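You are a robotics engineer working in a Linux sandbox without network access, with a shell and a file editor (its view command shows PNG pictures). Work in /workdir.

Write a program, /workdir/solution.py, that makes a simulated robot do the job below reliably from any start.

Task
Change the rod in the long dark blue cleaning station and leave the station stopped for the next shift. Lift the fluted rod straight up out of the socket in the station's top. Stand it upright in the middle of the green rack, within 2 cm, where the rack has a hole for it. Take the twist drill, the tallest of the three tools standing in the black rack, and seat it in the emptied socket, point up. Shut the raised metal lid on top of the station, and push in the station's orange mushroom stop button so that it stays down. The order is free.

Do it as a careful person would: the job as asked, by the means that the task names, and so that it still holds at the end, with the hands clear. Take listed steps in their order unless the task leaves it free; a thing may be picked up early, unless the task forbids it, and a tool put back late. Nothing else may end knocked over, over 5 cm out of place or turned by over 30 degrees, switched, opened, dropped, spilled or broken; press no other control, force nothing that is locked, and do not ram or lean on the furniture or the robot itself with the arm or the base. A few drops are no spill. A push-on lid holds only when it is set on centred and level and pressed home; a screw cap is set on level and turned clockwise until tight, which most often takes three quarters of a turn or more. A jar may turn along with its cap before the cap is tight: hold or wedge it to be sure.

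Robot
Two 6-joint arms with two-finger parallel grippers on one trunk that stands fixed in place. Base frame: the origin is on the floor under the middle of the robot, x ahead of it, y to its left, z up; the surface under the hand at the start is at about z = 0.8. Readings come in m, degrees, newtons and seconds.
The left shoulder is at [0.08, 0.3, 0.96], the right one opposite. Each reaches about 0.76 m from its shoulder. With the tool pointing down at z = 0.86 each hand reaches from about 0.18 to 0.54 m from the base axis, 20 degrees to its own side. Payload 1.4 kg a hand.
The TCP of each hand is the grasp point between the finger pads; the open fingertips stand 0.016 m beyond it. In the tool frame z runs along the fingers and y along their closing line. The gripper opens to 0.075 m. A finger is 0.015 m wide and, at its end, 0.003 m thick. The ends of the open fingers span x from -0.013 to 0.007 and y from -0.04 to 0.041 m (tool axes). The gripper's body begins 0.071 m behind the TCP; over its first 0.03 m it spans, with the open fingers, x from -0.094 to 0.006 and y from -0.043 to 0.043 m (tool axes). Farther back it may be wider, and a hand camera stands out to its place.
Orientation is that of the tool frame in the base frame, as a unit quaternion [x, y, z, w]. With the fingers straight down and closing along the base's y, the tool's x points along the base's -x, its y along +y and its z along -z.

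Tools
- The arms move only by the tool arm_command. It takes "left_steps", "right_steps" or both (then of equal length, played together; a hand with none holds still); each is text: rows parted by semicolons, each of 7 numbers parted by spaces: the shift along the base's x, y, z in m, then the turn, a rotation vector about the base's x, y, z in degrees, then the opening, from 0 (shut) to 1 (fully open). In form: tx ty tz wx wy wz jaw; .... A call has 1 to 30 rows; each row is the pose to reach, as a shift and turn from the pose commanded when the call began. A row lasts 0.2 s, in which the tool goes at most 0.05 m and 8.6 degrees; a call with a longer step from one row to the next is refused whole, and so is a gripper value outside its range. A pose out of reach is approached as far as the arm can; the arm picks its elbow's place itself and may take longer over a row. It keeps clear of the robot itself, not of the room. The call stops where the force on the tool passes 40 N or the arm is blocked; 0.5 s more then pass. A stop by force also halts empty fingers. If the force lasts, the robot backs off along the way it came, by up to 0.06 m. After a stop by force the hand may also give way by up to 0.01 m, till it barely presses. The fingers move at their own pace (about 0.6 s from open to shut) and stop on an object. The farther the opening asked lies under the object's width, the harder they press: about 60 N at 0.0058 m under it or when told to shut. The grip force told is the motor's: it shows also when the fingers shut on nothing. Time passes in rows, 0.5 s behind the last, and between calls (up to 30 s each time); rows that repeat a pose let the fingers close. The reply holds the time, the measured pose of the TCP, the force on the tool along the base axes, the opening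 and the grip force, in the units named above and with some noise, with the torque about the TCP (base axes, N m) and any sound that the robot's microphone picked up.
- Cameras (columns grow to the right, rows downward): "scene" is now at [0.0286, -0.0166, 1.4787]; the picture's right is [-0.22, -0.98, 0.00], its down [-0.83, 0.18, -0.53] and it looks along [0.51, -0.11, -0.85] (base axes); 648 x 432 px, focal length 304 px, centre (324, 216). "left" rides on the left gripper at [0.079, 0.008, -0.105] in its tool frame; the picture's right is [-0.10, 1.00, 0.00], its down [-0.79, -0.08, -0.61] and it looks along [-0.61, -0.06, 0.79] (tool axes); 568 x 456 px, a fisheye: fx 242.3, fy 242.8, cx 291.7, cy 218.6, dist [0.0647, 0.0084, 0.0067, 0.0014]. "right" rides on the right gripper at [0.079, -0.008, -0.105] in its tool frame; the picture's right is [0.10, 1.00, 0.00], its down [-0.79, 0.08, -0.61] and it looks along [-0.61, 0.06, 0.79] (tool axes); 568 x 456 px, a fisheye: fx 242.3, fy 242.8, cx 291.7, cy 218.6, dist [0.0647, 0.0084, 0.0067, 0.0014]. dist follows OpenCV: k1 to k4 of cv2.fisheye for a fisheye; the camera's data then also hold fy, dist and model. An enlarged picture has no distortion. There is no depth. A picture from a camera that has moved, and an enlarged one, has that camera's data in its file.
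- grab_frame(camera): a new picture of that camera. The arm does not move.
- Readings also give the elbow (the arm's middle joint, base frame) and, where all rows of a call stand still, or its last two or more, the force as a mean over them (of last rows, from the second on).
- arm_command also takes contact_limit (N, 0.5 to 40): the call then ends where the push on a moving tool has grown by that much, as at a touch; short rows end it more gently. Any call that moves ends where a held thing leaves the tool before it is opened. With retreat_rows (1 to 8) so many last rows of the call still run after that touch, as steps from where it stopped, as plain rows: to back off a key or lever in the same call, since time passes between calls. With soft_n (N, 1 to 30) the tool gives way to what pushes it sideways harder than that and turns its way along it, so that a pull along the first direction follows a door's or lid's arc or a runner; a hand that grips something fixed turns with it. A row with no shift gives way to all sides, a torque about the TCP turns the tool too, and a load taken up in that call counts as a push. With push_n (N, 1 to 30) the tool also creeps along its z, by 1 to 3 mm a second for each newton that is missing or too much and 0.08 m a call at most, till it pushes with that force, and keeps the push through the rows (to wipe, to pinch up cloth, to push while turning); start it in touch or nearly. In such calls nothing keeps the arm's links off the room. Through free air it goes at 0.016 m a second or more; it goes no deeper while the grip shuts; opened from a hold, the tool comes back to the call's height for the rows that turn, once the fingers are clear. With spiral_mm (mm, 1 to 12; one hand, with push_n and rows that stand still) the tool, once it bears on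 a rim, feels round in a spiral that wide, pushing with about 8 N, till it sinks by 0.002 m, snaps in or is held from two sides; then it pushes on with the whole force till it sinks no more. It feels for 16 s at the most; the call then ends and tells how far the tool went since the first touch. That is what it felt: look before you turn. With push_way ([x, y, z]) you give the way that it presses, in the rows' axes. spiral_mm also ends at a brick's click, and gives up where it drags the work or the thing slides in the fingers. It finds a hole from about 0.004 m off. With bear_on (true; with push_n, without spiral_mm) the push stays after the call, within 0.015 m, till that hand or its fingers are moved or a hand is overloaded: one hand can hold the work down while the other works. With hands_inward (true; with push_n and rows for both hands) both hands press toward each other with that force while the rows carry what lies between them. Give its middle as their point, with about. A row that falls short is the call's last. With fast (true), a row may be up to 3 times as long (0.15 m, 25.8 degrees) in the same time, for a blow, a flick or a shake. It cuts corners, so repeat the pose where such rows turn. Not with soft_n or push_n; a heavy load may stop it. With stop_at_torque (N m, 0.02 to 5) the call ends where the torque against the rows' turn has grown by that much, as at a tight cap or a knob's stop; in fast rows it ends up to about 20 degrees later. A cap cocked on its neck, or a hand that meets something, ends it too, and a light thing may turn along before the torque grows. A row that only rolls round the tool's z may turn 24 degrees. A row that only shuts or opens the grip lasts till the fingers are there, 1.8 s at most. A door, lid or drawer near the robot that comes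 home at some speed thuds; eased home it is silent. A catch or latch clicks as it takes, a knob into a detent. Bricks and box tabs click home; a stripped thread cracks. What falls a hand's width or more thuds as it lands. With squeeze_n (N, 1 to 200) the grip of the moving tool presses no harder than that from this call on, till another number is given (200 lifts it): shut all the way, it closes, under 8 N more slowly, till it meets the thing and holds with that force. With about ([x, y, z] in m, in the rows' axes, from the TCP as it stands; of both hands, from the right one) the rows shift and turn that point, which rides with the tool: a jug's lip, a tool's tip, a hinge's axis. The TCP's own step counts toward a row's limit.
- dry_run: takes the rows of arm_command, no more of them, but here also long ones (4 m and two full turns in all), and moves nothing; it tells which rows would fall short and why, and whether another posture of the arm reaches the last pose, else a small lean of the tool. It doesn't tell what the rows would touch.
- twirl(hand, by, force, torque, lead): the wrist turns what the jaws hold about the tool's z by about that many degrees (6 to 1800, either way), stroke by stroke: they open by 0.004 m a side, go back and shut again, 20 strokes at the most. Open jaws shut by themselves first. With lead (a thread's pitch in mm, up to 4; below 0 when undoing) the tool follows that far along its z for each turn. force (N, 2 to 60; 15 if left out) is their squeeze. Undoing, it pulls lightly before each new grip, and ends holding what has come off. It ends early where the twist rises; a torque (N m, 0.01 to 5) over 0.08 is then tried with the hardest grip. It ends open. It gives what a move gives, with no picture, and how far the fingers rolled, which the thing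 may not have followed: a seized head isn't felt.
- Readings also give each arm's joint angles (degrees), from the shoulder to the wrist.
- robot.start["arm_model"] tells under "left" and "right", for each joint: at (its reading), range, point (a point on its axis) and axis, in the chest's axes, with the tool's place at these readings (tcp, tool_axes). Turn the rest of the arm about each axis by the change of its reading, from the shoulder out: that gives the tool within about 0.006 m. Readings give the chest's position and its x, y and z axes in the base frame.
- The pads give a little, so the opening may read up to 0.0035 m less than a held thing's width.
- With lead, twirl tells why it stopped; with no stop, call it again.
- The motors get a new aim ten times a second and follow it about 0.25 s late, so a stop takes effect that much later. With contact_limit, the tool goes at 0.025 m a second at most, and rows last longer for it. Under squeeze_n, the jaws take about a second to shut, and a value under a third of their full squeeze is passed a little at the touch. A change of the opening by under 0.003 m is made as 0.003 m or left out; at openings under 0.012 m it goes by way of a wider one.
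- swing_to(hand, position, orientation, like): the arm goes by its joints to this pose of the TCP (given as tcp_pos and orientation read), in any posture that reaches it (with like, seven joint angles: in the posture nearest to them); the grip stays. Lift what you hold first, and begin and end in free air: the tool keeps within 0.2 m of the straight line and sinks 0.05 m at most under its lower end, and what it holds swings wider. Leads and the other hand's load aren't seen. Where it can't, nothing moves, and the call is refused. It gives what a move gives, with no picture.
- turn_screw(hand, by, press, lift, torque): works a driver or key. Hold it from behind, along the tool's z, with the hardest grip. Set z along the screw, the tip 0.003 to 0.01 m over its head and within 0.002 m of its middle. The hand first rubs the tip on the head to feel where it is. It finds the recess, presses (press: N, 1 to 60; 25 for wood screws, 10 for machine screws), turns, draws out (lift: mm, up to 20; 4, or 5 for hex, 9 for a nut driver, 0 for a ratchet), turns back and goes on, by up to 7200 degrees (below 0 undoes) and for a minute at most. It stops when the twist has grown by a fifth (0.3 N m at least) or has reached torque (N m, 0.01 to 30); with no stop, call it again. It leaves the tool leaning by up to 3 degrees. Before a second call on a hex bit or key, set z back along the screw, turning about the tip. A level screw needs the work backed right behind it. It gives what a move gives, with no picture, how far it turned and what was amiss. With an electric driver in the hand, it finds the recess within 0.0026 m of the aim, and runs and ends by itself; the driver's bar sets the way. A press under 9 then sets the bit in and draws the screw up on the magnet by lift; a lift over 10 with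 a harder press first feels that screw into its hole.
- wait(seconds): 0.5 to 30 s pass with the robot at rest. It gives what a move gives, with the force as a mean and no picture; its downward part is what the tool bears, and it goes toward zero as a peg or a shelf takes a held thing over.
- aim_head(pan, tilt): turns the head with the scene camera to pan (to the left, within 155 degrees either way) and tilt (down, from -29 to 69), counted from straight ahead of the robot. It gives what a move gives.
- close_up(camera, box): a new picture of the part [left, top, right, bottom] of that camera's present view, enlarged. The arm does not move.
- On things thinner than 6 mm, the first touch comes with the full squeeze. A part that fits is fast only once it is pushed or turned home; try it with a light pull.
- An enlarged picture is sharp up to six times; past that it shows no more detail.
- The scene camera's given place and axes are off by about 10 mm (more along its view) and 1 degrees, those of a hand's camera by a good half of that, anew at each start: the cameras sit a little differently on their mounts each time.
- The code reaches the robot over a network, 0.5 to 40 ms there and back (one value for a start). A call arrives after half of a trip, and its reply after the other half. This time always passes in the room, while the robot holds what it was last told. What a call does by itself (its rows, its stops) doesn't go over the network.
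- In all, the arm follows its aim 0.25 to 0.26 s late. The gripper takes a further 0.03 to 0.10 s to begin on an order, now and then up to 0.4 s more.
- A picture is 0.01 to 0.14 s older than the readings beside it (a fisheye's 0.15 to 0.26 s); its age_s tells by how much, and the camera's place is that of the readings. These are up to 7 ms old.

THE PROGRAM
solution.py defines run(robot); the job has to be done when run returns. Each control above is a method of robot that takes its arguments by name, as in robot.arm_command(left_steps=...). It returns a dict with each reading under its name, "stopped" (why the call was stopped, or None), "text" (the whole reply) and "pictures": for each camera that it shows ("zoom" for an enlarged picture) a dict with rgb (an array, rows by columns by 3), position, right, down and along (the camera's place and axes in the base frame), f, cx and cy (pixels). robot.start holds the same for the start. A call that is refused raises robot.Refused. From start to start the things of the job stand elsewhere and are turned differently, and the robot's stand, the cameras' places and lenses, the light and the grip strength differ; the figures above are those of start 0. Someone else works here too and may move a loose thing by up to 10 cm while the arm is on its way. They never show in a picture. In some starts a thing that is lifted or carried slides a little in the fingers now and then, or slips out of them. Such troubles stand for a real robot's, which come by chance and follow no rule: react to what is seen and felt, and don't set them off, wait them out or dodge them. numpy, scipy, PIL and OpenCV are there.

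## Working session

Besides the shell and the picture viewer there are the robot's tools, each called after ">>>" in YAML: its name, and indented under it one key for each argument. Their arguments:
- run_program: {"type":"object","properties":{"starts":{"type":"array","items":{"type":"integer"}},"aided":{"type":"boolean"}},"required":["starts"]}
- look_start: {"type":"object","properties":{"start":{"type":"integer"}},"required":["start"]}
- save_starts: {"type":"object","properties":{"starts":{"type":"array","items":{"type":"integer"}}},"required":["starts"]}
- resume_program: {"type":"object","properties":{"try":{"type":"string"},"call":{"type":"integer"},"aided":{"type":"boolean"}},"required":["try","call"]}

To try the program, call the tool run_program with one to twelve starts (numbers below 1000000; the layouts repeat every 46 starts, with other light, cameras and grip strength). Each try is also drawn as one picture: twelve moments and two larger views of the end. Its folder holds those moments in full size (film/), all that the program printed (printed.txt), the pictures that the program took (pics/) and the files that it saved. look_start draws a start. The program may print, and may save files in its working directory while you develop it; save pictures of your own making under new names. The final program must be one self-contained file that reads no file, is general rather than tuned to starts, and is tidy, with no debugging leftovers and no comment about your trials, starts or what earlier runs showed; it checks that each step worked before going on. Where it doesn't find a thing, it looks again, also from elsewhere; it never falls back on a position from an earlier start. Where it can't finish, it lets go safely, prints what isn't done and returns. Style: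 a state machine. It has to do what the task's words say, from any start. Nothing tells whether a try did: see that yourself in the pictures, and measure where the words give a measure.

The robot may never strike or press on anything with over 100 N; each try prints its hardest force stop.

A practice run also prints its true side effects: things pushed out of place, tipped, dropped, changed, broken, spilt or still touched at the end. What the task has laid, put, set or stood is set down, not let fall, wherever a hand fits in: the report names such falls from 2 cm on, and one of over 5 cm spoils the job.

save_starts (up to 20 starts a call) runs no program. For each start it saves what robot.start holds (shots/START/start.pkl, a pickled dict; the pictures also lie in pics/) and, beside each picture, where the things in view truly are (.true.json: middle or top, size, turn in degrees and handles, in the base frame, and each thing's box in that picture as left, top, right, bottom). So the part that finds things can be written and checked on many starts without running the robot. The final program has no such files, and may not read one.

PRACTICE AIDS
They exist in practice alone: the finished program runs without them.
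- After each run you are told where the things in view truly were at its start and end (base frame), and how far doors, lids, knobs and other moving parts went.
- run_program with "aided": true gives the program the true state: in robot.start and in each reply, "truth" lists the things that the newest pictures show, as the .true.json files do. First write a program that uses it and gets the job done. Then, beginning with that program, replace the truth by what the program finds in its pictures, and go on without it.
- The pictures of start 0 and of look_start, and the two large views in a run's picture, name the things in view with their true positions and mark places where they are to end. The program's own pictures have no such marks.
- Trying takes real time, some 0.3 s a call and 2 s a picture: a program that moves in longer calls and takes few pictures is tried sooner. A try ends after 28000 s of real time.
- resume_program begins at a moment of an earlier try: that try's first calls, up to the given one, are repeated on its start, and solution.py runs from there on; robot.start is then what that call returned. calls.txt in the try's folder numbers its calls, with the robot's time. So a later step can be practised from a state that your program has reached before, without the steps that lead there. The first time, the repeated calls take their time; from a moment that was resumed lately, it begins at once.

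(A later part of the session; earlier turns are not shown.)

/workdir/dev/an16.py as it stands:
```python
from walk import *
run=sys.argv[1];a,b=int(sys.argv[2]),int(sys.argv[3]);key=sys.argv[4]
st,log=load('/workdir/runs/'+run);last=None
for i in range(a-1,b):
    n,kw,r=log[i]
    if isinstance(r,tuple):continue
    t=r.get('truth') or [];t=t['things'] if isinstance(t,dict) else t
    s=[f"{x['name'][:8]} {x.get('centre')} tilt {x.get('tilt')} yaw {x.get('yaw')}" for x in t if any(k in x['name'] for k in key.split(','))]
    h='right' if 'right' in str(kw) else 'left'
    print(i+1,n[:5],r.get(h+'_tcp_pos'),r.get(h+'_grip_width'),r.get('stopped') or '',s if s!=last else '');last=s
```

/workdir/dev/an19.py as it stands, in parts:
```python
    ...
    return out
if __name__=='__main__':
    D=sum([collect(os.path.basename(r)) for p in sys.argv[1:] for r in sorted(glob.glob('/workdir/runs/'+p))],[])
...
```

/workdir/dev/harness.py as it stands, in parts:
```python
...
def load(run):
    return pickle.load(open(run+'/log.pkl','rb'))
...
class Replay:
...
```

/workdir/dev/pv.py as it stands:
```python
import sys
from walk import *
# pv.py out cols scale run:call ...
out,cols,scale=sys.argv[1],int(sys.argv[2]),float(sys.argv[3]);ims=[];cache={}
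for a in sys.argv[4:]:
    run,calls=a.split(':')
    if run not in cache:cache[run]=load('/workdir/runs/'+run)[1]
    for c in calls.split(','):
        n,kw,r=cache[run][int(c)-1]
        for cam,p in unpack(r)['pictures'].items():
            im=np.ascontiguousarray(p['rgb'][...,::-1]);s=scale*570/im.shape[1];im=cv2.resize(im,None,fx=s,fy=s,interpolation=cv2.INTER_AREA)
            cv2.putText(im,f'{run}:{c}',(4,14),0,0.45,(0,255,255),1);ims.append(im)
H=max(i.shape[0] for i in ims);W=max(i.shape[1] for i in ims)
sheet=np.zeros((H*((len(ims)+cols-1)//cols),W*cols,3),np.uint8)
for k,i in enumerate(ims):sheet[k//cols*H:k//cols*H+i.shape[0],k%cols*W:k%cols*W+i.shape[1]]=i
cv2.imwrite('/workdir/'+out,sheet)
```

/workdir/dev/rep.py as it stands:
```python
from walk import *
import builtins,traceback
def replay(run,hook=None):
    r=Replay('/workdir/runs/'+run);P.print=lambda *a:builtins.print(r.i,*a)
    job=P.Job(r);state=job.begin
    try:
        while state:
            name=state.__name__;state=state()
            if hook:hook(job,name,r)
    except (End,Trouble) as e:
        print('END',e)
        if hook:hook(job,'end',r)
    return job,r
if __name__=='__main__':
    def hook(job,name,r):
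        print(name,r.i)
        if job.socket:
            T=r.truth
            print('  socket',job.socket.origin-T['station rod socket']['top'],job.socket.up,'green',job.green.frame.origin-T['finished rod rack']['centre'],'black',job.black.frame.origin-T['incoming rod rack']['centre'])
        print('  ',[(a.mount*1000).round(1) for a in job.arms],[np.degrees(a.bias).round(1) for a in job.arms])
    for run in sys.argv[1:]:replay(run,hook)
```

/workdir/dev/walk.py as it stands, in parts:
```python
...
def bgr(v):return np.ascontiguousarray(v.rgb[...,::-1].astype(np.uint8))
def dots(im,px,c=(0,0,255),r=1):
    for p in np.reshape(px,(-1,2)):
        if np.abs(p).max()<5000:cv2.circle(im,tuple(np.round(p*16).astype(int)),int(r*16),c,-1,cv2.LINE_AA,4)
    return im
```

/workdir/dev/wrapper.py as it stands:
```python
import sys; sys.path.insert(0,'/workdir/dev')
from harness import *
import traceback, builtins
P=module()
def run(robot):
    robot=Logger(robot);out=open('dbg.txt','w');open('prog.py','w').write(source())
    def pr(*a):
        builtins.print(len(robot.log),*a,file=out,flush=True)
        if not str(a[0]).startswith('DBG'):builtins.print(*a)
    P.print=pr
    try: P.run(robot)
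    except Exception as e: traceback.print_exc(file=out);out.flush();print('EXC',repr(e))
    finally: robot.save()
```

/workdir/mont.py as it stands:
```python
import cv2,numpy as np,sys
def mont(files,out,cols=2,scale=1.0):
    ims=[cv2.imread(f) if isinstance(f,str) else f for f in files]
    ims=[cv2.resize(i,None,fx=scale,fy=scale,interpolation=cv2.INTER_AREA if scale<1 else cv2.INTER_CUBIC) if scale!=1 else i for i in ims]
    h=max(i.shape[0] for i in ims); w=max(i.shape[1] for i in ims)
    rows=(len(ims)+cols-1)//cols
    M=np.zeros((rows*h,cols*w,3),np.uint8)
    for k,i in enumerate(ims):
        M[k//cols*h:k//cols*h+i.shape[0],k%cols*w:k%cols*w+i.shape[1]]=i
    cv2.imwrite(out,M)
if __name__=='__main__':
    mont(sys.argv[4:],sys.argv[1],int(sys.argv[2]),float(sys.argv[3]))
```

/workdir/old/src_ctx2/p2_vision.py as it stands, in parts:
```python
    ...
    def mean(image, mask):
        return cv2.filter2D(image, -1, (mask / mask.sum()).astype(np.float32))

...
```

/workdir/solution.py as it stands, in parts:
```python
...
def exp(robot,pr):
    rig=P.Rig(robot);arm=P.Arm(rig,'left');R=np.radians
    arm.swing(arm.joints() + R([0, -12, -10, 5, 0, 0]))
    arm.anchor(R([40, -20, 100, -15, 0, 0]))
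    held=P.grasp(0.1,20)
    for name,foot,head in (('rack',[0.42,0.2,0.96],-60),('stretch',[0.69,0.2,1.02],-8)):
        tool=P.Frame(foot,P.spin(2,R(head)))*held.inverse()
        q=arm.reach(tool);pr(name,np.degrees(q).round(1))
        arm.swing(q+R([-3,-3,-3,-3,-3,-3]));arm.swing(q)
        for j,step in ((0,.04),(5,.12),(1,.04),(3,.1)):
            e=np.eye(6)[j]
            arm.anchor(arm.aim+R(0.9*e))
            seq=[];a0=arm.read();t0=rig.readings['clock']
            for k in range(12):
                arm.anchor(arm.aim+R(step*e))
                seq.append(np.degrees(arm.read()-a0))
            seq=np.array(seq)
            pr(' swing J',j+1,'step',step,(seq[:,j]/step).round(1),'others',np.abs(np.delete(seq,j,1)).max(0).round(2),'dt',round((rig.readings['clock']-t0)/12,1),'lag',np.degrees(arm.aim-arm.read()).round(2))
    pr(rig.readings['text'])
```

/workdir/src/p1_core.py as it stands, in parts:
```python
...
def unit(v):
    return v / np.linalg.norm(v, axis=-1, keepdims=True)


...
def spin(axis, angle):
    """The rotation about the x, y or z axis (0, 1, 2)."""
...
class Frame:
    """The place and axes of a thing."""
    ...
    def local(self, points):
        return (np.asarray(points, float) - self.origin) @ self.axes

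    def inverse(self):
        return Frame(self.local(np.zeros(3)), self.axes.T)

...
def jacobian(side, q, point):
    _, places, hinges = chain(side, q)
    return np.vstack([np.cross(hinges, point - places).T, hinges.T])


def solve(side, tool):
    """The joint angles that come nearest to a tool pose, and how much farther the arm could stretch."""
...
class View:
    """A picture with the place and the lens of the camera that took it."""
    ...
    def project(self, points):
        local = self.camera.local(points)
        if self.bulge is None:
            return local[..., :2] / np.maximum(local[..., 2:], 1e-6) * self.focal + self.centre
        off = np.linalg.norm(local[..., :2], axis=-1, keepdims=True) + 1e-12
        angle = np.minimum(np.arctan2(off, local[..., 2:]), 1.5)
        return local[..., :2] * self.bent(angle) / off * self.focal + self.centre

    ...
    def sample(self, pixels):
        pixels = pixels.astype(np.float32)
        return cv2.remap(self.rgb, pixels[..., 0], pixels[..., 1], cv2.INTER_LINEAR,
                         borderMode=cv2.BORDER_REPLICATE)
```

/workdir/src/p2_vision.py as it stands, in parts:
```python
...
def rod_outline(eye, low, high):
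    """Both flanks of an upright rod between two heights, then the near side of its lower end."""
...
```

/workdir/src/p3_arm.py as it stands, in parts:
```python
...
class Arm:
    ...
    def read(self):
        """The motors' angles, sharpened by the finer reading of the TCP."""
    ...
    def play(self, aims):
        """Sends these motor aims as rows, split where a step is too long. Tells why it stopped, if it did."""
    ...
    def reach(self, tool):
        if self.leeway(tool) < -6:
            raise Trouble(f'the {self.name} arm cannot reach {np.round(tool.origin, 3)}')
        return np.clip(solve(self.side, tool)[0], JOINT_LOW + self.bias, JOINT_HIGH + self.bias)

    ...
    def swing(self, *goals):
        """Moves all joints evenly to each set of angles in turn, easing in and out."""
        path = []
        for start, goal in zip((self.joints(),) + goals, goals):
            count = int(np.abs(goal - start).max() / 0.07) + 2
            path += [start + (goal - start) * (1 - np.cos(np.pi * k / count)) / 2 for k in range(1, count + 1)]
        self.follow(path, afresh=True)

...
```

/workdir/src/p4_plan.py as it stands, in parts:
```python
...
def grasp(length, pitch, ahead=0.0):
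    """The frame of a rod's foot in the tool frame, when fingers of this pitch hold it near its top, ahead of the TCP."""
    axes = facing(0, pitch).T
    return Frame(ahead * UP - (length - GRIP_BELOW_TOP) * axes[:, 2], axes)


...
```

```bash
cd /workdir; cp -r src old/src_ctx4
python3 - <<'E'
s=open('solution.py').read()
i=s.index("    held=P.grasp")
s=s[:i]+'''    held=P.grasp(0.1,20);rng=np.random.default_rng(0)
    for name,foot,head in (('rack',[0.42,0.2,0.96],-60),('rack2',[0.36,0.25,0.96],35),('stretch',[0.71,0.2,1.0],-8)):
        tool=P.Frame(foot,P.spin(2,R(head)))*held.inverse()
        q=arm.reach(tool);pr(name,np.degrees(q).round(1))
        arm.swing(q+R([-3,-3,-3,-3,-3,-3]));arm.swing(q)
        for variant in ('A','B','C'):
            Jm=P.jacobian(1,q,np.array(foot));fr=P.FRICTION+P.FRICTION_BY_REACH*np.linalg.norm(np.array(foot[:2])-[.06,.3])
            way=np.array([1,1,-1,1,1,1.]);e2=np.eye(6)[1]
            back=-way*(R([.6,0,.7,.7,.7,.7]) if variant!='C' else R([.6,0,1.2,1.5,1.5,1.5]))
            back[1]=-(Jm[2]@back)/Jm[2,1]
            lift=e2*0.010/Jm[2,1]
            base=q+way*fr;res=[];res2=[]
            for k in range(8):
                d=np.r_[rng.uniform(-.002,.002,3),0,0]
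                W=np.array([1,1,1,.03,.03])[:,None];A=Jm[:5]*W;eff=np.array([.02,.02,.02,.015,.015,.03])
                dq=np.linalg.solve(A.T@A+np.diag(eff**2),A.T@d);aim=base+dq
                if variant=='B':
                    path=[aim+lift-2*fr*e2,aim+lift+back-2*fr*way,aim+lift+back-2*fr*way,aim+lift+back,aim+(lift+back)*.5,aim,aim]
                else:
                    path=[aim+lift-2*fr*e2,aim+lift+back-2*fr*way,aim+lift+back-2*fr*way,aim+lift,aim+lift*.5,aim,aim]
                arm.play(path)
                f=(arm.tool()*held).origin;res.append(f-(arm.tool(q+dq)*held).origin)
                arm.play([aim-lift*.35,aim-lift*.7,aim-lift*.7])
                res2.append((arm.tool()*held).origin-f-Jm[:3]@(-lift*.7))
            res,res2=1000*np.array(res),1000*np.array(res2)
            pr(' ',variant,'first',(res[0]-res[1:].mean(0)).round(1),'mean',res[1:].mean(0).round(1),'sd',res[1:].std(0).round(2),'| down mean',res2.mean(0).round(1),'sd',res2.std(0).round(2))
'''
open('solution.py','w').write(s)
E
```

```text
(no output)
```

>>> run_program:
  starts: [1]
  aided: true

```text
start 1: the program ran to its end; ended at 247 s after 153 calls; force stops 0; side effects: none; picture: runs/022_start1/film.png
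truly, at the start (base frame, m): fluted ball-nose rod middle [0.742, 0.061, 0.906], turned 0.0 degrees; finished rod rack middle [0.28, 0.128, 0.817], turned 49.0 degrees; carbide drill middle [0.366, -0.119, 0.852], turned 141.0 degrees; station rod socket top [0.742, 0.061, 0.856], turned 0.0 degrees; demagnetiser lid middle [0.764, 0.01, 0.946], turned to 105.0 degrees (shut 0.0, open 105.0); station emergency stop middle [0.696, -0.337, 0.899], slid to 0.0 (shut 0.0, open 0.006); thick end mill middle [0.451, 0.348, 0.81], turned -90.0 degrees; red rod tray middle [0.451, 0.36, 0.808], turned 0.0 degrees; green rod tray middle [0.451, 0.22, 0.808], turned 0.0 degrees; grey rod tray middle [0.535, -0.32, 0.808], turned 0.0 degrees; carbide rod blank middle [0.535, -0.358, 0.809], turned -90.0 degrees; short end mill middle [0.334, 0.131, 0.844], turned 49.0 degrees; short end mill middle [0.404, -0.119, 0.844], turned -125.0 degrees; incoming rod rack middle [0.366, -0.1, 0.817], turned 0.0 degrees; short end mill middle [0.328, -0.081, 0.844], turned 47.0 degrees
truly, at the end (base frame, m): fluted ball-nose rod middle [0.742, 0.061, 0.906], turned 0.0 degrees; finished rod rack middle [0.28, 0.128, 0.817], turned 49.0 degrees; carbide drill middle [0.366, -0.119, 0.852], turned 141.0 degrees; station rod socket top [0.742, 0.061, 0.856], turned 0.0 degrees; demagnetiser lid middle [0.764, 0.01, 0.946], turned to 105.0 degrees (shut 0.0, open 105.0); station emergency stop middle [0.696, -0.337, 0.899], slid to 0.0 (shut 0.0, open 0.006); grey rod tray middle [0.535, -0.32, 0.808], turned 0.0 degrees; carbide rod blank middle [0.535, -0.358, 0.809], turned -90.0 degrees; short end mill middle [0.404, -0.119, 0.844], turned -125.0 degrees; incoming rod rack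 middle [0.366, -0.1, 0.817], turned 0.0 degrees; short end mill middle [0.328, -0.081, 0.844], turned 47.0 degrees; green rod tray middle [0.451, 0.22, 0.808], turned 0.0 degrees; thick end mill middle [0.451, 0.348, 0.81], turned -90.0 degrees; red rod tray middle [0.451, 0.36, 0.808], turned 0.0 degrees; short end mill middle [0.334, 0.131, 0.844], turned 49.0 degrees
truly, parts that move: demagnetiser lid turns from 0 (shut) to 105 (open) degrees: 105 at the start, 105 to 105 on the way, 105 at the end; station emergency stop slides from 0 (shut) to 6 (open) mm: 0 at the start, 0 to 0 on the way, 0 at the end
```

```bash
cd /workdir; cat $(ls -d runs/* | tail -1)/dbg.txt
```

```text
rack [  4.4  -8.1 118.1  20.1  58.   35.6]
  A first [ 0.5  0.3 -0.2] mean [-1.4  0.3 -1.2] sd [0.57 0.5  0.53] | down mean [-0.1  0.1  0.5] sd [0.47 0.59 0.51]
  B first [-0.6  0.   0.2] mean [-1.2  0.4 -2.3] sd [0.38 0.53 0.93] | down mean [0.4 0.1 1.7] sd [0.7  0.39 1.24]
  C first [0.4 1.3 0.8] mean [-1.2  0.2 -0.4] sd [0.43 0.52 1.08] | down mean [ 0.1 -0.2  0.6] sd [0.35 0.5  0.73]
rack2 [-35.4 -21.3 126.3  32.4 -62.3 -43.9]
  A first [0.3 1.  0.2] mean [-2.   0.8 -0.9] sd [0.35 0.34 0.27] | down mean [ 0.5 -0.   1.2] sd [0.65 0.42 0.64]
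  B first [-0.3  1.2 -0. ] mean [-1.6  0.4 -0.9] sd [0.48 0.51 0.52] | down mean [-0.3  0.5  0.8] sd [0.51 0.46 0.67]
  C first [-0.3  1.   0.8] mean [-2.1  0.9 -0.8] sd [0.35 0.56 1.01] | down mean [0.5 0.1 0.7] sd [0.6  0.35 0.69]
stretch [-9.  43.6 46.4 20.1 -0.9 -0.3]
  A first [-0.5  0.6 -0.9] mean [-1.5 -0.1  0.5] sd [0.61 0.35 2.12] | down mean [ 0.1  0.2 -0.2] sd [0.44 0.27 2.27]
  B first [0.5 0.9 0.7] mean [-0.9 -1.   0.1] sd [0.33 0.5  1.14] | down mean [-0.1  0.5 -0. ] sd [0.24 0.47 2.16]
  C first [-0.1 -0.6  2.2] mean [-1.2 -0.4  0.1] sd [0.34 0.39 2.05] | down mean [0.  0.5 0.3] sd [0.49 0.35 2.41]
```

```bash
cd /workdir; for d in runs/01[789]*; do echo "== $d"; sed -n '/state shut_lid/,/ pick /p' $d/dbg.txt | grep -E "ring|lid |:" | sed 's/DBG //' | tr '\n' ';' | cut -c1-520; echo; done
```

```text
== runs/017_start1
54 ring 0.88 [ 9.8 -4.7 -4.7];54 ring 0.43 [ 5.6 -2.6 -0.5];54 ring 0.31 [-15.8  12.3  10.8];55 ring 0.88 [-3.4 -0.8  2.1];55 ring 0.24 [ 2.2 -0.5 -0.7];57 ring 0.79 [ 2.4 -5.4  1. ];60 lid -0.065 [];61 lid -0.095 ['heard: click'];66 ring 0.76 [-1.   3.9  0.3];68 ring 0.68 [-0.9  0.5  0. ];

== runs/017_start8
55 ring 0.28 [-46.   11.9  22.4];55 ring 0.88 [-5.8  0.3  3.4];55 ring 0.18 [-2.1 -0.9 -0.2];56 ring 0.88 [ 3.6 -1.1 -0.8];58 ring 0.79 [ 1.  -3.1  1.4];61 lid -0.065 [];62 lid -0.095 [];63 lid -0.11 ['heard: click'];68 ring 0.82 [-1.1  2.9  1.4];70 ring 0.83 [-0.4 -0.1 -1.4];

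== runs/018_start1
53 ring 0.86 [ 9.  -5.1 -4.3];53 ring 0.46 [12.6 -5.9 -4.5];53 ring 0.39 [-33.3  24.9  20.6];54 ring 0.86 [-2.8  0.   2.3];54 ring 0.26 [ 3.2 -1.4 -1.7];56 ring 0.82 [ 2.3 -5.8 -0. ];59 lid -0.065 [];60 lid -0.095 ['heard: click'];65 ring 0.78 [-1.1  3.4  0.9];67 ring 0.65 [-1.5  0.1 -0.9];

== runs/018_start12
49 ring 0.88 [ 3.  -0.3 -0.5];49 ring 0.26 [12.1 -1.4 -5.7];49 ring 0.24 [-4.9  1.9  5.8];50 ring 0.88 [ 3.6  0.1 -0.3];52 ring 0.82 [1.7 6.  0.2];55 lid -0.065 [];56 lid -0.095 ['heard: click'];61 ring 0.82 [-2.7 -3.2  1.2];63 ring 0.82 [0.5 0.9 0.6];

== runs/018_start2
53 ring 0.86 [ 4.  -2.7 -1.9];53 ring 0.28 [ 3.3 -5.5 -0.6];53 ring 0.33 [ 1.9  6.1 -0.4];54 ring 0.83 [-3.1 -0.4  2.5];54 ring 0.24 [-1.6  3.4 -0.2];54 ring 0.11 [ 4.2 -4.4 -2.8];56 ring 0.56 [ 5.7 -6.5  0. ];59 lid -0.065 [];60 lid -0.095 ['heard: click'];65 ring 0.07 [ 0.8 -0.6  2.9];65 ring 0.18 [ -8.4 -11.6  13.8];Traceback (most recent call last):;    try: P.run(robot);prog.Trouble: the socket was lost from view;

== runs/018_start8
55 ring 0.88 [-3.7 -0.6  3. ];55 ring 0.35 [-33.5   7.8  17.3];55 ring 0.42 [-52.9  20.9  25.8];56 ring 0.88 [ 2.6 -1.1 -0.3];58 ring 0.78 [ 1.  -4.1  1.2];61 lid -0.065 [];62 lid -0.095 ['heard: click'];67 ring 0.82 [-1.1  3.2  0.8];69 ring 0.83 [-0.9 -0.2 -3.3];

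== runs/019_start1
53 ring 0.86 [ 5.9 -3.2 -2.3];53 ring 0.29 [-7.2 11.6  5.7];53 ring 0.4 [ 1.4 -0.6  0.8];54 ring 0.83 [ 0.1 -2.2  0.2];54 ring 0.25 [ 2.  -0.1 -1.1];54 ring 0.14 [15.1 -7.8 -9.5];56 ring 0.72 [ 2.6 -6.2 -0.2];59 lid -0.065 [];60 lid -0.095 ['heard: click'];65 ring 0.78 [-2.1  4.3  1. ];67 ring 0.68 [ 0.2 -0.1  0.6];

== runs/019_start12
49 ring 0.88 [ 3.3  0.4 -0.5];49 ring 0.31 [-23.9   2.9  15.2];49 ring 0.15 [-26.6  -1.3  16.1];50 ring 0.88 [ 3. -0. -0.];52 ring 0.82 [1.8 5.6 0.5];55 lid -0.065 [];56 lid -0.095 ['heard: click'];61 ring 0.83 [-2.9  0.2  2.1];63 ring 0.82 [-0.1 -0.3 -0.6];

== runs/019_start2
53 ring 0.88 [ 4.9 -2.6 -2.2];53 ring 0.33 [ 6.4 -7.3 -4.2];53 ring 0.4 [ 4.6 -6.3 -3.9];54 ring 0.88 [-2.7 -0.6  2.1];54 ring 0.25 [ 5.  -0.9 -1.3];54 ring 0.24 [ 2.  -1.5  1.2];56 ring 0.56 [13.3 -8.9 -0.1];59 lid -0.065 [];60 lid -0.095 ['heard: click'];65 ring 0.04 [ 0.4 -4.5  2.1];65 ring 0.17 [ 14.1 -19.    1.7];65 take_piece: the socket was lost from view;67 ring 0.88 [-7.6  2.9  6.1];67 ring 0.19 [-6.9  1.3  6. ];67 ring 0.42 [-9.   7.2  3.6];68 ring 0.86 [ 8.  -2.4 -4.3];72 ring 0.19 [ 7.7  0.9 -0.2];72 ri

== runs/019_start25
52 ring 0.88 [-3.7 -0.2  3.2];52 ring 0.21 [-18.7   8.5  14.8];52 ring 0.22 [-1.5 -1.6  1.6];53 ring 0.83 [ 3.8 -1.1 -1.1];55 ring 0.69 [ 2.   3.8 -1.5];58 lid -0.065 [];59 lid -0.095 [];60 lid -0.11 ['heard: click'];65 ring 0.79 [-2.1  0.2  2.8];67 ring 0.61 [-0.5  0.6 -1.5];

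== runs/019_start27
56 ring 0.88 [ 3.6 -0.9 -0.8];56 ring 0.15 [-1.9 -0.9  0.9];56 ring 0.31 [-10.    5.    7.2];57 ring 0.86 [-0.1  0.8  1.5];57 ring 0.22 [-10.7   6.2   6.2];59 ring 0.81 [-3.  -3.6  2.9];62 lid -0.065 [];63 lid -0.095 ['heard: click'];68 ring 0.82 [ 1.4  3.3 -0.3];70 ring 0.68 [-1.7 -0.5 -1.1];

== runs/019_start5
49 ring 0.86 [ 1.1 -0.2  0.7];49 ring 0.22 [-67.3  11.6  41.7];49 ring 0.26 [-6.2  3.3  0.7];50 ring 0.86 [ 4.1  0.1 -0.7];52 ring 0.78 [0.7 0.4 0.2];55 lid -0.065 [];56 lid -0.095 ['heard: click'];61 ring 0.86 [-2.3  3.2  0.1];63 ring 0.81 [ 0.8 -0.   0.8];
```

```bash
cd /workdir; sed -n '/state choose_drill/,$p' runs/019_start27/dbg.txt | grep -v "^ \|Traceback" | sed 's/DBG //' | cut -c1-130 | head -48; cd dev; python3 an16.py 019_start27 150 185 drill | cut -c1-150
```

```text
106 state choose_drill
109 holes [12  5  6  1 15  5  6  6 15  6  9  8] [-0.4  0.5  2.9]
112 holes [11  9  3  9 11  5  7  7 14  6 12  9] [-0.4  1.3  2. ]
112 tools black rack {2: 0.045, 5: 0.061, 9: 0.047}
112 state take_piece
112 plan [-96.5  -3.1   4.1   9.8   3.8  -2.4  -8.5   2.1  -4.3] -8
116 holes [ 9  5  6  3 12 10  2  2 13 10  9  6] [-3.5  0.5  3. ]
118 holes [ 3  2  4 16  6  3 10  8  9  0  8 10] [0.5 2.7 0.9]
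118 holes [ 3  2  4 16  6  3 10  8  9  0  8 10] [0.5 2.7 0.9]
118 pick [-1.4  2.4  8.8] [-0.1 -0.2]
120 holes [3 2 4 7 7 0 9 6 0 1 6 5] [-0.5  3.8  1.4]
120 holes [2 2 0 2 2 3 4 0 8 5 0 5] [-10.2  25.3   9.5]
120 pick [-1.6  0.6 -0.9] [0.4 0.1]
122 holes [ 3  4  5 12  8  1  9  6  2  0  8  8] [-0.6  2.3  0.9]
122 holes [4 2 3 6 7 1 6 2 4 4 8 4] [-0.9 12.5  1.7]
122 held 0.0082 [71.5 -0.3 23.8] [-0.952 -0.004 -0.306]
123 lift [  1.    0.5 -25.7]
124 lift [  1.3   0.4 -11.8]
125 lift [ 1.7 -0.1  0.8]
126 lift [ 3.4  0.4 10.3]
127 state set_piece
129 ring 0.31 [ 8.4 -1.2 -2.9]
129 ring 0.43 [-35.5  17.6  16.2]
129 ring 0.51 [-13.6   3.9   8.8]
131 ring 0.53 [-10.2   1.7   6.5]
131 ring 0.28 [10.9 -0.5 -4.7]
131 ring 0.4 [-14.7   2.8   4.3]
133 ring 0.75 [ 1.  -0.5  0.8]
133 ring 0.08 [-28.   12.5  34.9]
133 ring 0.29 [10.8 -4.6 -5.6]
134 ring 0.67 [ 4.1 -2.7 -0.8]
134 ring 0.18 [-4.6  5.6  2.8]
134 ring 0.28 [-3.6  5.3  0.6]
134 put 3.1 0
138 ring 0.4 [ 8.  -9.3 -4. ]
138 ring 0.88 [-3.3 -6.   0.4]
139 foot [0.8  1.   0.65] [12.1  0.2 -3.7]
139 gauge [4.4 6.6 7.9] [-6.9 -1.3]
139 set_piece: the left arm cannot reach [0.749 0.071 0.964]
141 state set_piece
143 ring 0.58 [-25.   11.5  16.2]
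143 ring 0.28 [0.6 0.9 0.2]
143 ring 0.42 [11.  -7.9 -4.8]
145 ring 0.36 [-39.8  12.8  14.9]
145 ring 0.33 [11.5  0.1 -4.6]
145 ring 0.6 [-28.6   5.8  15.1]
147 ring 0.82 [ 1.2 -1.6  0.5]
147 ring 0.07 [-13.6   7.6  19.4]
150 close None None  ['carbide  [0.629, 0.105, 0.986] tilt 18 yaw -165.0']
151 arm_c [0.6402, 0.0777, 1.0021] 0.0082  ['carbide  [0.625, 0.08, 0.969] tilt 17 yaw -153.0']
152 close None None  
153 arm_c [0.6528, 0.1223, 1.0417] 0.0082  ['carbide  [0.64, 0.127, 1.007] tilt 18 yaw -177.0']
154 close None None  
155 close None None  Traceback (most recent call last):
  File "/workdir/dev/an16.py", line 5, in <module>
    n,kw,r=log[i]
           ~~~^^^
IndexError: list index out of range
```

```bash
cd /workdir/dev; python3 an16.py 019_start27 116 141 drill | cut -c1-150 | grep carbide; cd ..; python3 pv.py pics/m.png 3 0.8 019_start27:118,120,122,138,139,155
```

```text
116 close None None  ['carbide  [0.259, -0.119, 0.852] tilt 0 yaw 141.0']
121 arm_c [0.2588, -0.1229, 0.8906] 0.0082  ['carbide  [0.259, -0.119, 0.853] tilt 0 yaw 141.0']
124 arm_c [0.2594, -0.1232, 0.9048] 0.0082  ['carbide  [0.26, -0.119, 0.866] tilt 0 yaw 141.0']
125 arm_c [0.2589, -0.1234, 0.9175] 0.0082  ['carbide  [0.26, -0.119, 0.878] tilt 1 yaw 141.0']
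126 arm_c [0.2597, -0.1241, 0.927] 0.0082  ['carbide  [0.26, -0.12, 0.888] tilt 1 yaw 141.0']
127 arm_c [0.2572, -0.1219, 0.9773] 0.0082  ['carbide  [0.259, -0.117, 0.938] tilt 0 yaw 141.0']
128 arm_c [0.641, 0.1008, 1.0212] 0.0082  ['carbide  [0.626, 0.103, 0.988] tilt 17 yaw -164.0']
130 arm_c [0.6374, 0.0765, 0.9997] 0.0082  ['carbide  [0.622, 0.078, 0.967] tilt 17 yaw -153.0']
132 arm_c [0.6507, 0.1203, 1.0401] 0.0082  ['carbide  [0.638, 0.124, 1.006] tilt 17 yaw -176.0']
136 arm_c [0.7333, 0.0694, 1.0251] 0.0082  ['carbide  [0.729, 0.071, 0.988] tilt 1 yaw -166.0']
137 arm_c [0.7423, 0.0672, 0.9689] 0.0082  ['carbide  [0.736, 0.069, 0.931] tilt 3 yaw -166.0']
139 close None None  ['carbide  [0.736, 0.068, 0.931] tilt 3 yaw -166.0']
140 arm_c [0.7423, 0.0671, 0.9878] 0.0082  ['carbide  [0.737, 0.068, 0.95] tilt 2 yaw -166.0']
141 arm_c [0.7391, 0.0689, 1.0069] 0.0082  ['carbide  [0.733, 0.069, 0.968] tilt 2 yaw -166.0']
python3.13: can't open file '/workdir/pv.py': [Errno 2] No such file or directory
```

View /workdir/pics/m.png

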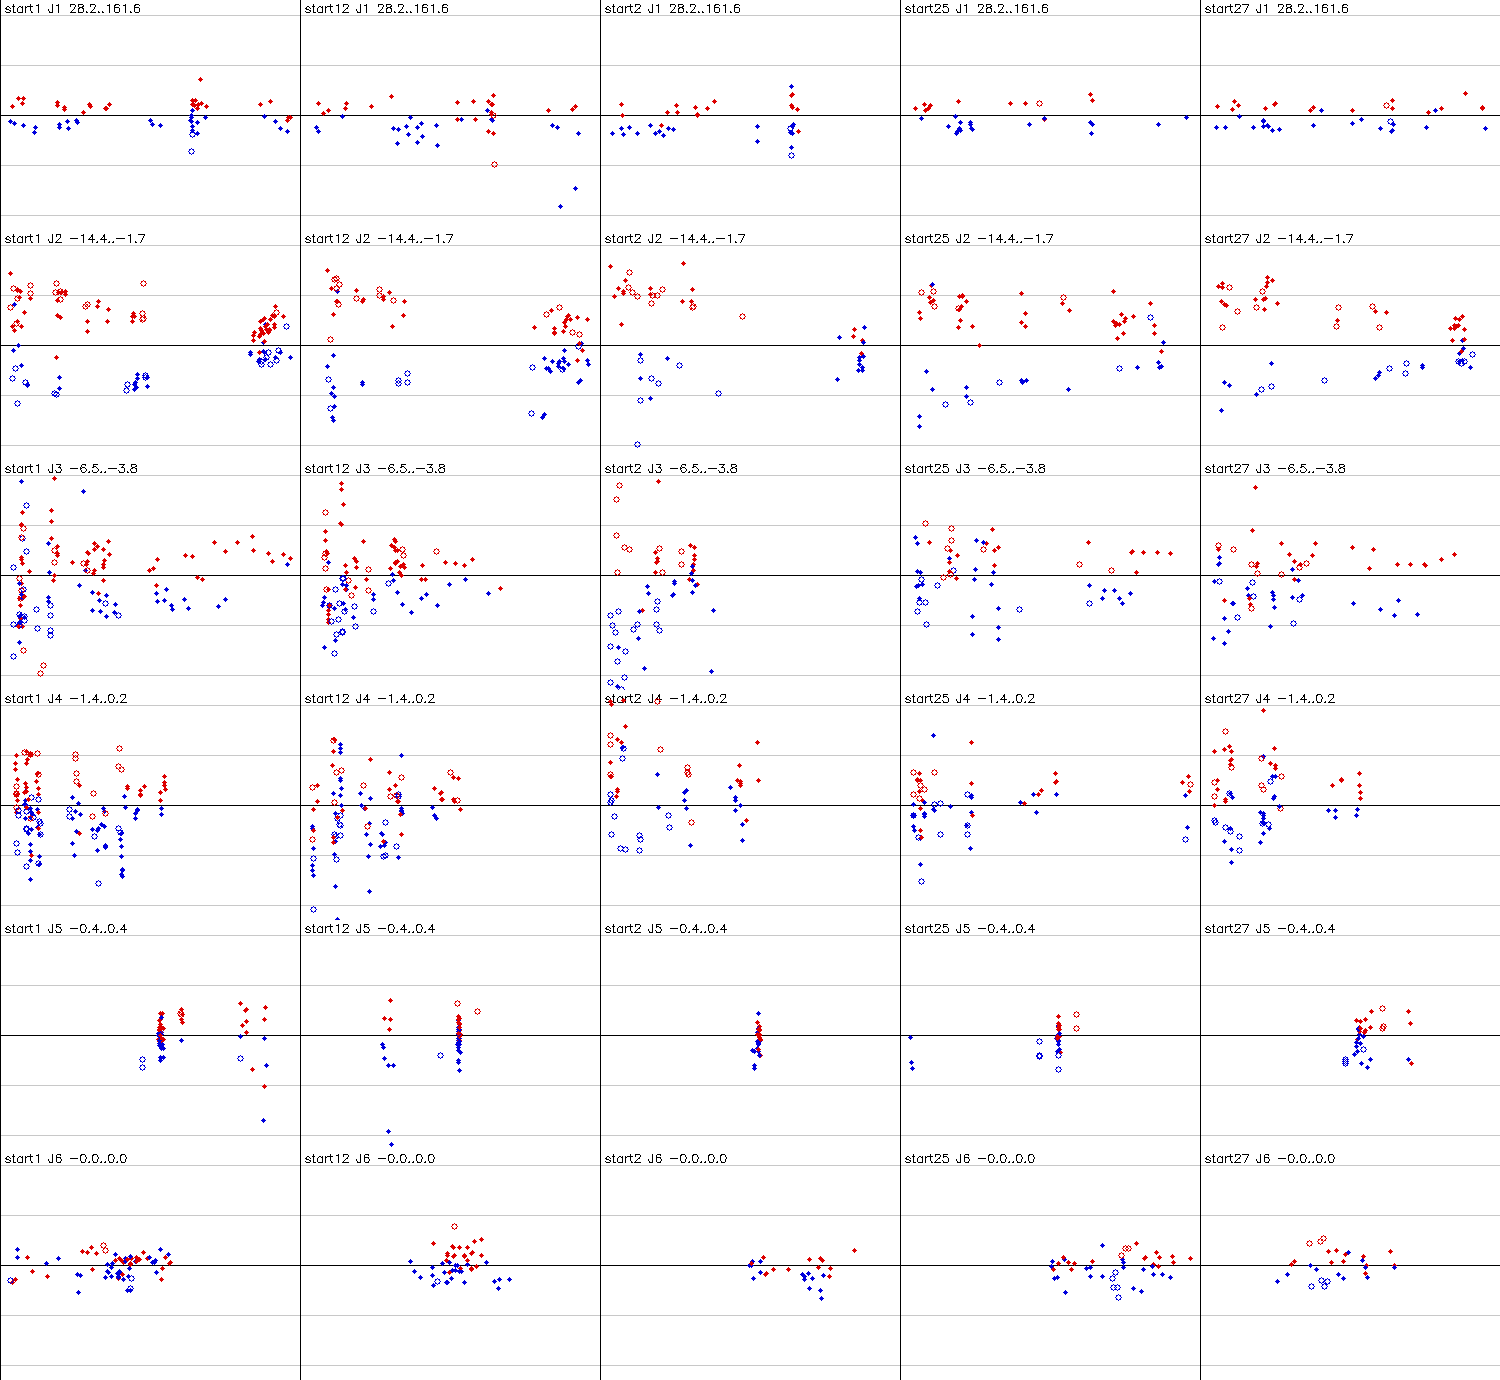

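```bash
cd /workdir/dev; cat pv.py; python3 pv.py pics/m.png 3 0.8 019_start27:116,118,120,122,138,139
```

```text
import sys
from walk import *
# pv.py out cols scale run:call ...
out,cols,scale=sys.argv[1],int(sys.argv[2]),float(sys.argv[3]);ims=[];cache={}
for a in sys.argv[4:]:
    run,calls=a.split(':')
    if run not in cache:cache[run]=load('/workdir/runs/'+run)[1]
    for c in calls.split(','):
        n,kw,r=cache[run][int(c)-1]
        for cam,p in unpack(r)['pictures'].items():
            im=np.ascontiguousarray(p['rgb'][...,::-1]);s=scale*570/im.shape[1];im=cv2.resize(im,None,fx=s,fy=s,interpolation=cv2.INTER_AREA)
            cv2.putText(im,f'{run}:{c}',(4,14),0,0.45,(0,255,255),1);ims.append(im)
H=max(i.shape[0] for i in ims);W=max(i.shape[1] for i in ims)
sheet=np.zeros((H*((len(ims)+cols-1)//cols),W*cols,3),np.uint8)
for k,i in enumerate(ims):sheet[k//cols*H:k//cols*H+i.shape[0],k%cols*W:k%cols*W+i.shape[1]]=i
cv2.imwrite('/workdir/'+out,sheet)
```

View /workdir/pics/m.png

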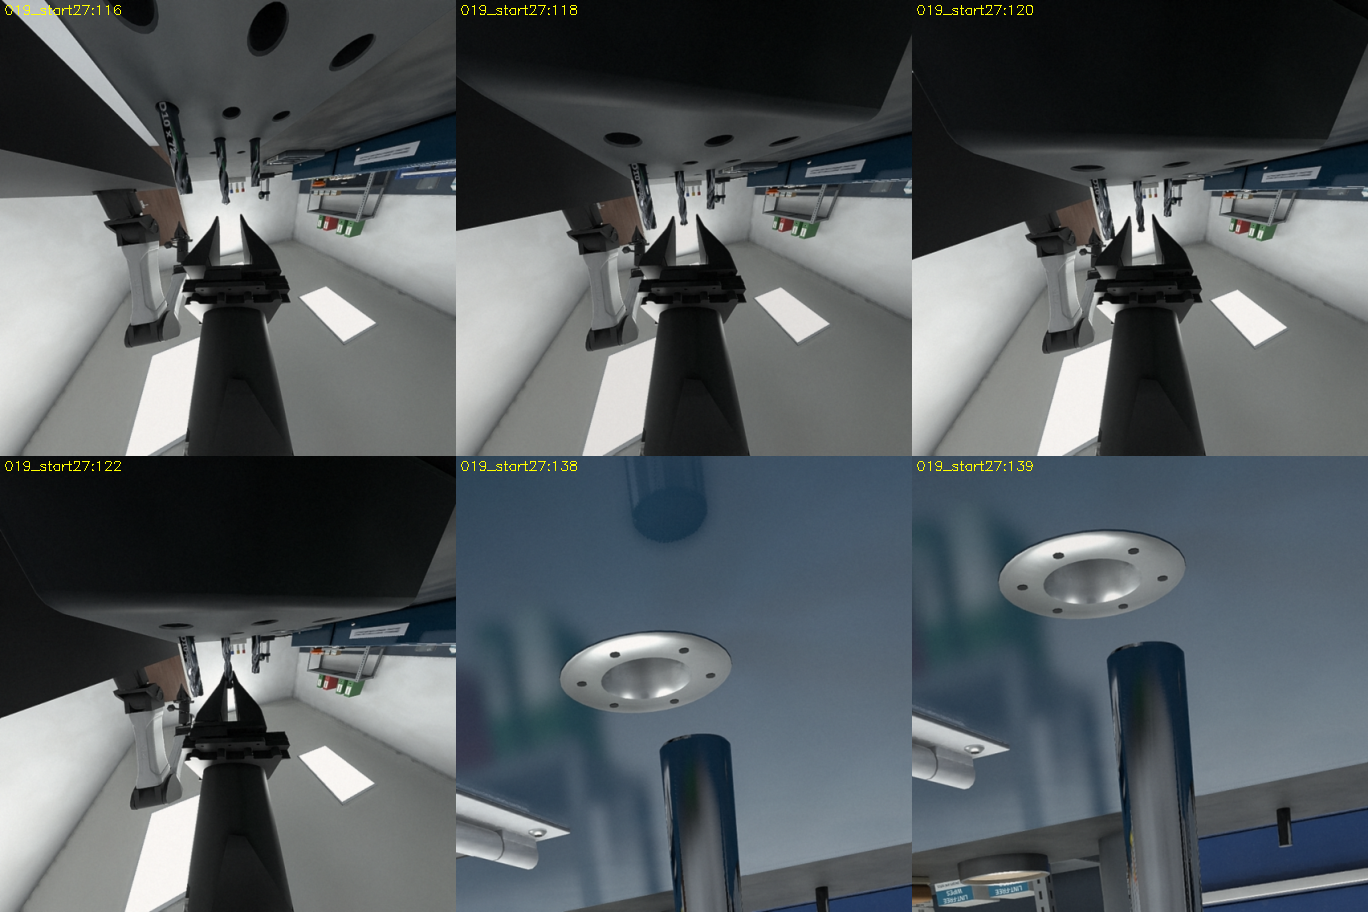

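```bash
cd /workdir/dev; python3 - <<'E'
import json,glob
S=set()
for s in range(46):
    for f in glob.glob(f'/workdir/shots/{s}/pics/*scene*.true.json'):
        T=json.load(open(f));T=T['things'] if isinstance(T,dict) else T
        for t in T:
            if 'drill' in t['name'] or 'fluted' in t['name']:S.add((t['name'],str(t.get('size'))))
print(S)
E
cat > an21.py <<'E'
# draws the foot fits of runs
from rep import *
import io,contextlib
of=P.fit_outline;ims=[];cur=['']
def ff(view,foot,play):
    fitted, seen = of(view, foot, lambda eye: P.rod_outline(eye, 0.0, 0.01), P.brighter,(0.003, play, play), np.array([play, 0.003, play, 0.002, 1e-5, 1e-5]))
    im=bgr(view);pts=P.rod_outline(fitted.local(view.camera.origin),0,0.01)[0];px=view.project(fitted(pts))
    c=px.mean(0).astype(int);k=3;x0,y0=max(c[0]-75,0),max(c[1]-75,0)
    im=cv2.resize(np.clip(im[y0:y0+150,x0:x0+150]*1.6,0,255).astype(np.uint8),None,fx=k,fy=k,interpolation=cv2.INTER_CUBIC)
    dots(im,(px[seen]-[x0,y0]+.5)*k-.5,(0,255,0),1);dots(im,(px[~seen]-[x0,y0]+.5)*k-.5,(0,0,255),1)
    cv2.putText(im,cur[0]+str(np.round(1000*foot.local(fitted.origin),1)),(4,14),0,0.5,(0,255,255),1)
    ims.append(cv2.resize(im,(450,450)));return orig(view,foot,play)
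orig=P.fit_foot;P.fit_foot=ff
for r in sys.argv[1:]:
    cur[0]=r
    with contextlib.redirect_stdout(io.StringIO()):replay(r)
ims+=[ims[0]*0]*(-len(ims)%3)
cv2.imwrite('/workdir/pics/m.png',np.vstack([np.hstack(ims[i:i+3]) for i in range(0,len(ims),3)]))
E
python3 an21.py 019_start27
```

```text
{('fluted ball-nose rod', '[0.01, 0.01, 0.1]'), ('carbide drill', '[0.01, 0.01, 0.089]')}
```

View /workdir/pics/m.png

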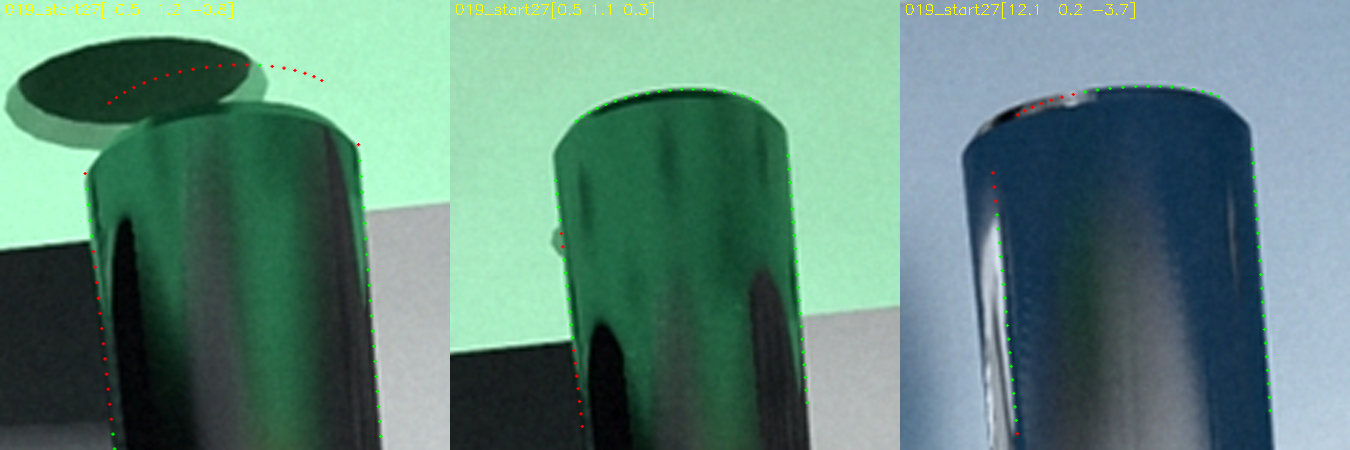

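```bash
cd /workdir/dev; cat > feet.py <<'E'
# collects the arguments of vision functions by replaying runs with their own program
import sys,types,io,contextlib
from harness import *
def own(run):
    m=types.ModuleType('old');sys.modules['old']=m;exec(compile(open(run+'/prog.py').read(),run+'/prog.py','exec'),m.__dict__);m.print=lambda *a:None;return m
def plain(view):return dict(rgb=view.rgb.astype(np.uint8),position=view.camera.origin,right=view.camera.axes[:,0],down=view.camera.axes[:,1],along=view.camera.axes[:,2],f=view.focal[0],fy=view.focal[1],cx=view.centre[0]+.5,cy=view.centre[1]+.5,**({} if view.bulge is None else dict(model='fisheye',dist=view.bulge)))
if __name__=='__main__':
    path='/workdir/dev/feet.pkl';D=pickle.load(open(path,'rb')) if os.path.exists(path) else []
    for run in sum([sorted(glob.glob('/workdir/runs/'+p)) for p in sys.argv[1:]],[]):
        if any(d['run']==os.path.basename(run) for d in D):continue
        m=own(run);r=Replay(run)
        if not hasattr(m,'fit_foot'):continue
        of=m.fit_foot
        def ff(view,foot,play,*a):
            out=of(view,foot,play,*a)
            p=plain(view);p['rgb']=cv2.imencode('.png',p['rgb'])[1]
            D.append(dict(run=os.path.basename(run),i=r.i,pic=p,foot=(foot.origin,foot.axes),play=play,old=out));return out
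        m.fit_foot=ff
        try:m.run(r)
        except (End,Exception) as e:print(run,repr(e)[:80])
    pickle.dump(D,open(path,'wb'));print(len(D))
E
time python3 feet.py '018*' '019*' '017*'
```

```text
/workdir/runs/018_start1 Trouble('the socket is out of reach')
/workdir/runs/018_start12 Trouble('the hole of the green rack was not found')
/workdir/runs/018_start2 Trouble('the socket was lost from view')
/workdir/runs/017_start1 Trouble('the left arm was stopped: stopped in row 5 (left hand): the held thing 
/workdir/runs/017_start8 Trouble('nothing stands in the green rack')
93
real	1m58.206s
user	1m56.746s
sys	0m3.767s
```

```bash
cd /workdir/dev; cat > foot2.py <<'E'
from walk import *
CELL=5e-5
def first_edges(picture):
    """Marks the edges that each row of a picture meets after a stretch of plain ground."""
    strength = np.linalg.norm(ndimage.gaussian_filter(picture, (4, 2.5, 0), order=(0, 1, 0)), axis=-1)
    edges = (strength == ndimage.maximum_filter1d(strength, 9)) & (strength > THR)
    earlier = np.roll(ndimage.maximum_filter1d(strength, 25), 12 + 8, axis=1)
    return edges & (earlier < np.maximum(THR, REL * strength))
THR=1.2;REL=0.25
def flanks(view, axis, low, high):
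    eye = axis.local(view.camera.origin)
    aside = unit(np.cross(UP, eye))
    across, along = np.arange(-200, 201) * CELL, np.arange(low, high, CELL)
    picture = view.sample(view.project(axis(along[:, None, None] * UP + across[:, None] * aside)))
    found = []
    for way in (1, -1):
        rows, columns = np.nonzero(first_edges(picture[:, ::way])[:, :170])
        best = ndimage.gaussian_filter1d(np.bincount(columns, minlength=170).astype(float), 2).argmax()
        near = np.abs(columns - best) <= 4
        found.append((along[rows[near]], way * across[columns[near]]))
    return picture,across,along,found
def fit2(view, foot, play):
    picture,across,along,found=flanks(view,foot,-play-0.005,play+0.012)
    if min(len(h) for h,_ in found)<60:return None,picture,None
    eye = foot.local(view.camera.origin);far=np.hypot(*eye[:2]);toward=eye*[1,1,0]/far;aside=np.cross(UP,toward)
    middle=np.mean([np.median(u) for _,u in found]);r=ROD_RADIUS-ROD_CHAMFER
    cols=np.flatnonzero(np.abs(across-middle)<0.8*r)
    G=np.linalg.norm(ndimage.gaussian_filter(picture,(2.5,4,0),order=(1,0,0)),axis=-1)
    columns,rows=np.nonzero(first_edges(picture.transpose(1,0,2))[cols])
    ends=along[rows]+np.sqrt(r*r-(across[cols][columns]-middle)**2)*eye[2]/far
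    tries=np.arange(-play,play,CELL)
    arc=(np.abs(ends-tries[:,None])<1.5e-4).sum(1)/len(cols)
    h=np.concatenate([h for h,_ in found])-tries[:,None]
    above=((h>0.0007)&(h<0.0037)).sum(1)/120;under=((h>-0.003)&(h<0)).sum(1)/120
    k=np.argmax(ndimage.gaussian_filter1d(arc,1.5)+above-under);end=tries[k]
    if arc[k]<0.3 or above[k]<0.3:return None,picture,(arc[k],above[k],under[k])
    u=[np.median(u[(h>end)&(h<end+0.008)]) if ((h>end)&(h<end+0.008)).sum()>10 else np.nan for h,u in found]
    half=(u[1]-u[0])/2;s=ROD_RADIUS/half
    low=np.mean(u)*aside+(end-r*eye[2]/far)*UP
    place=eye+(s-r/far)*(low-eye)-r*toward
    vis=picture.copy()
    for h,uu in found:vis[np.round((h-along[0])/CELL).astype(int),np.round(uu/CELL).astype(int)+200]=[0,255,0]
    vis[int((end-along[0])/CELL),:]=[255,0,0]
    return place,vis,(arc[k],above[k],under[k])
if __name__=='__main__':
    D=pickle.load(open('feet.pkl','rb'));last=None;ims=[]
    for n,d in enumerate(D):
        p=dict(d['pic']);p['rgb']=cv2.imdecode(p['rgb'],1);v=View(p);foot=Frame(*d['foot'])
        place,vis,q=fit2(v,foot,max(d['play'],0.005))
        old=None if d['old'] is None else foot.local(d['old'].origin if hasattr(d['old'],'origin') else d['old'])
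        diff=None if old is None or place is None else 1000*(place-old)
        if len(sys.argv)>1 or diff is None or not np.abs(diff).max()<1.2:print(n,d['run'],d['i'],d['play'],'old',None if old is None else (1000*old).round(1),'new',None if place is None else (1000*place).round(1),q and np.round(q,2))
        if diff is not None and np.abs(diff).max()<3:ims.append(diff)
    print(len(ims),np.mean(ims,0),np.std(ims,0))
E
python3 foot2.py
```

```text
Traceback (most recent call last):
  File "/workdir/dev/foot2.py", line 46, in <module>
    D=pickle.load(open('feet.pkl','rb'));last=None;ims=[]
AttributeError: Can't get attribute 'Frame' on <module 'old' (namespace) from ['/workdir/old', '/workdir/old']>
```

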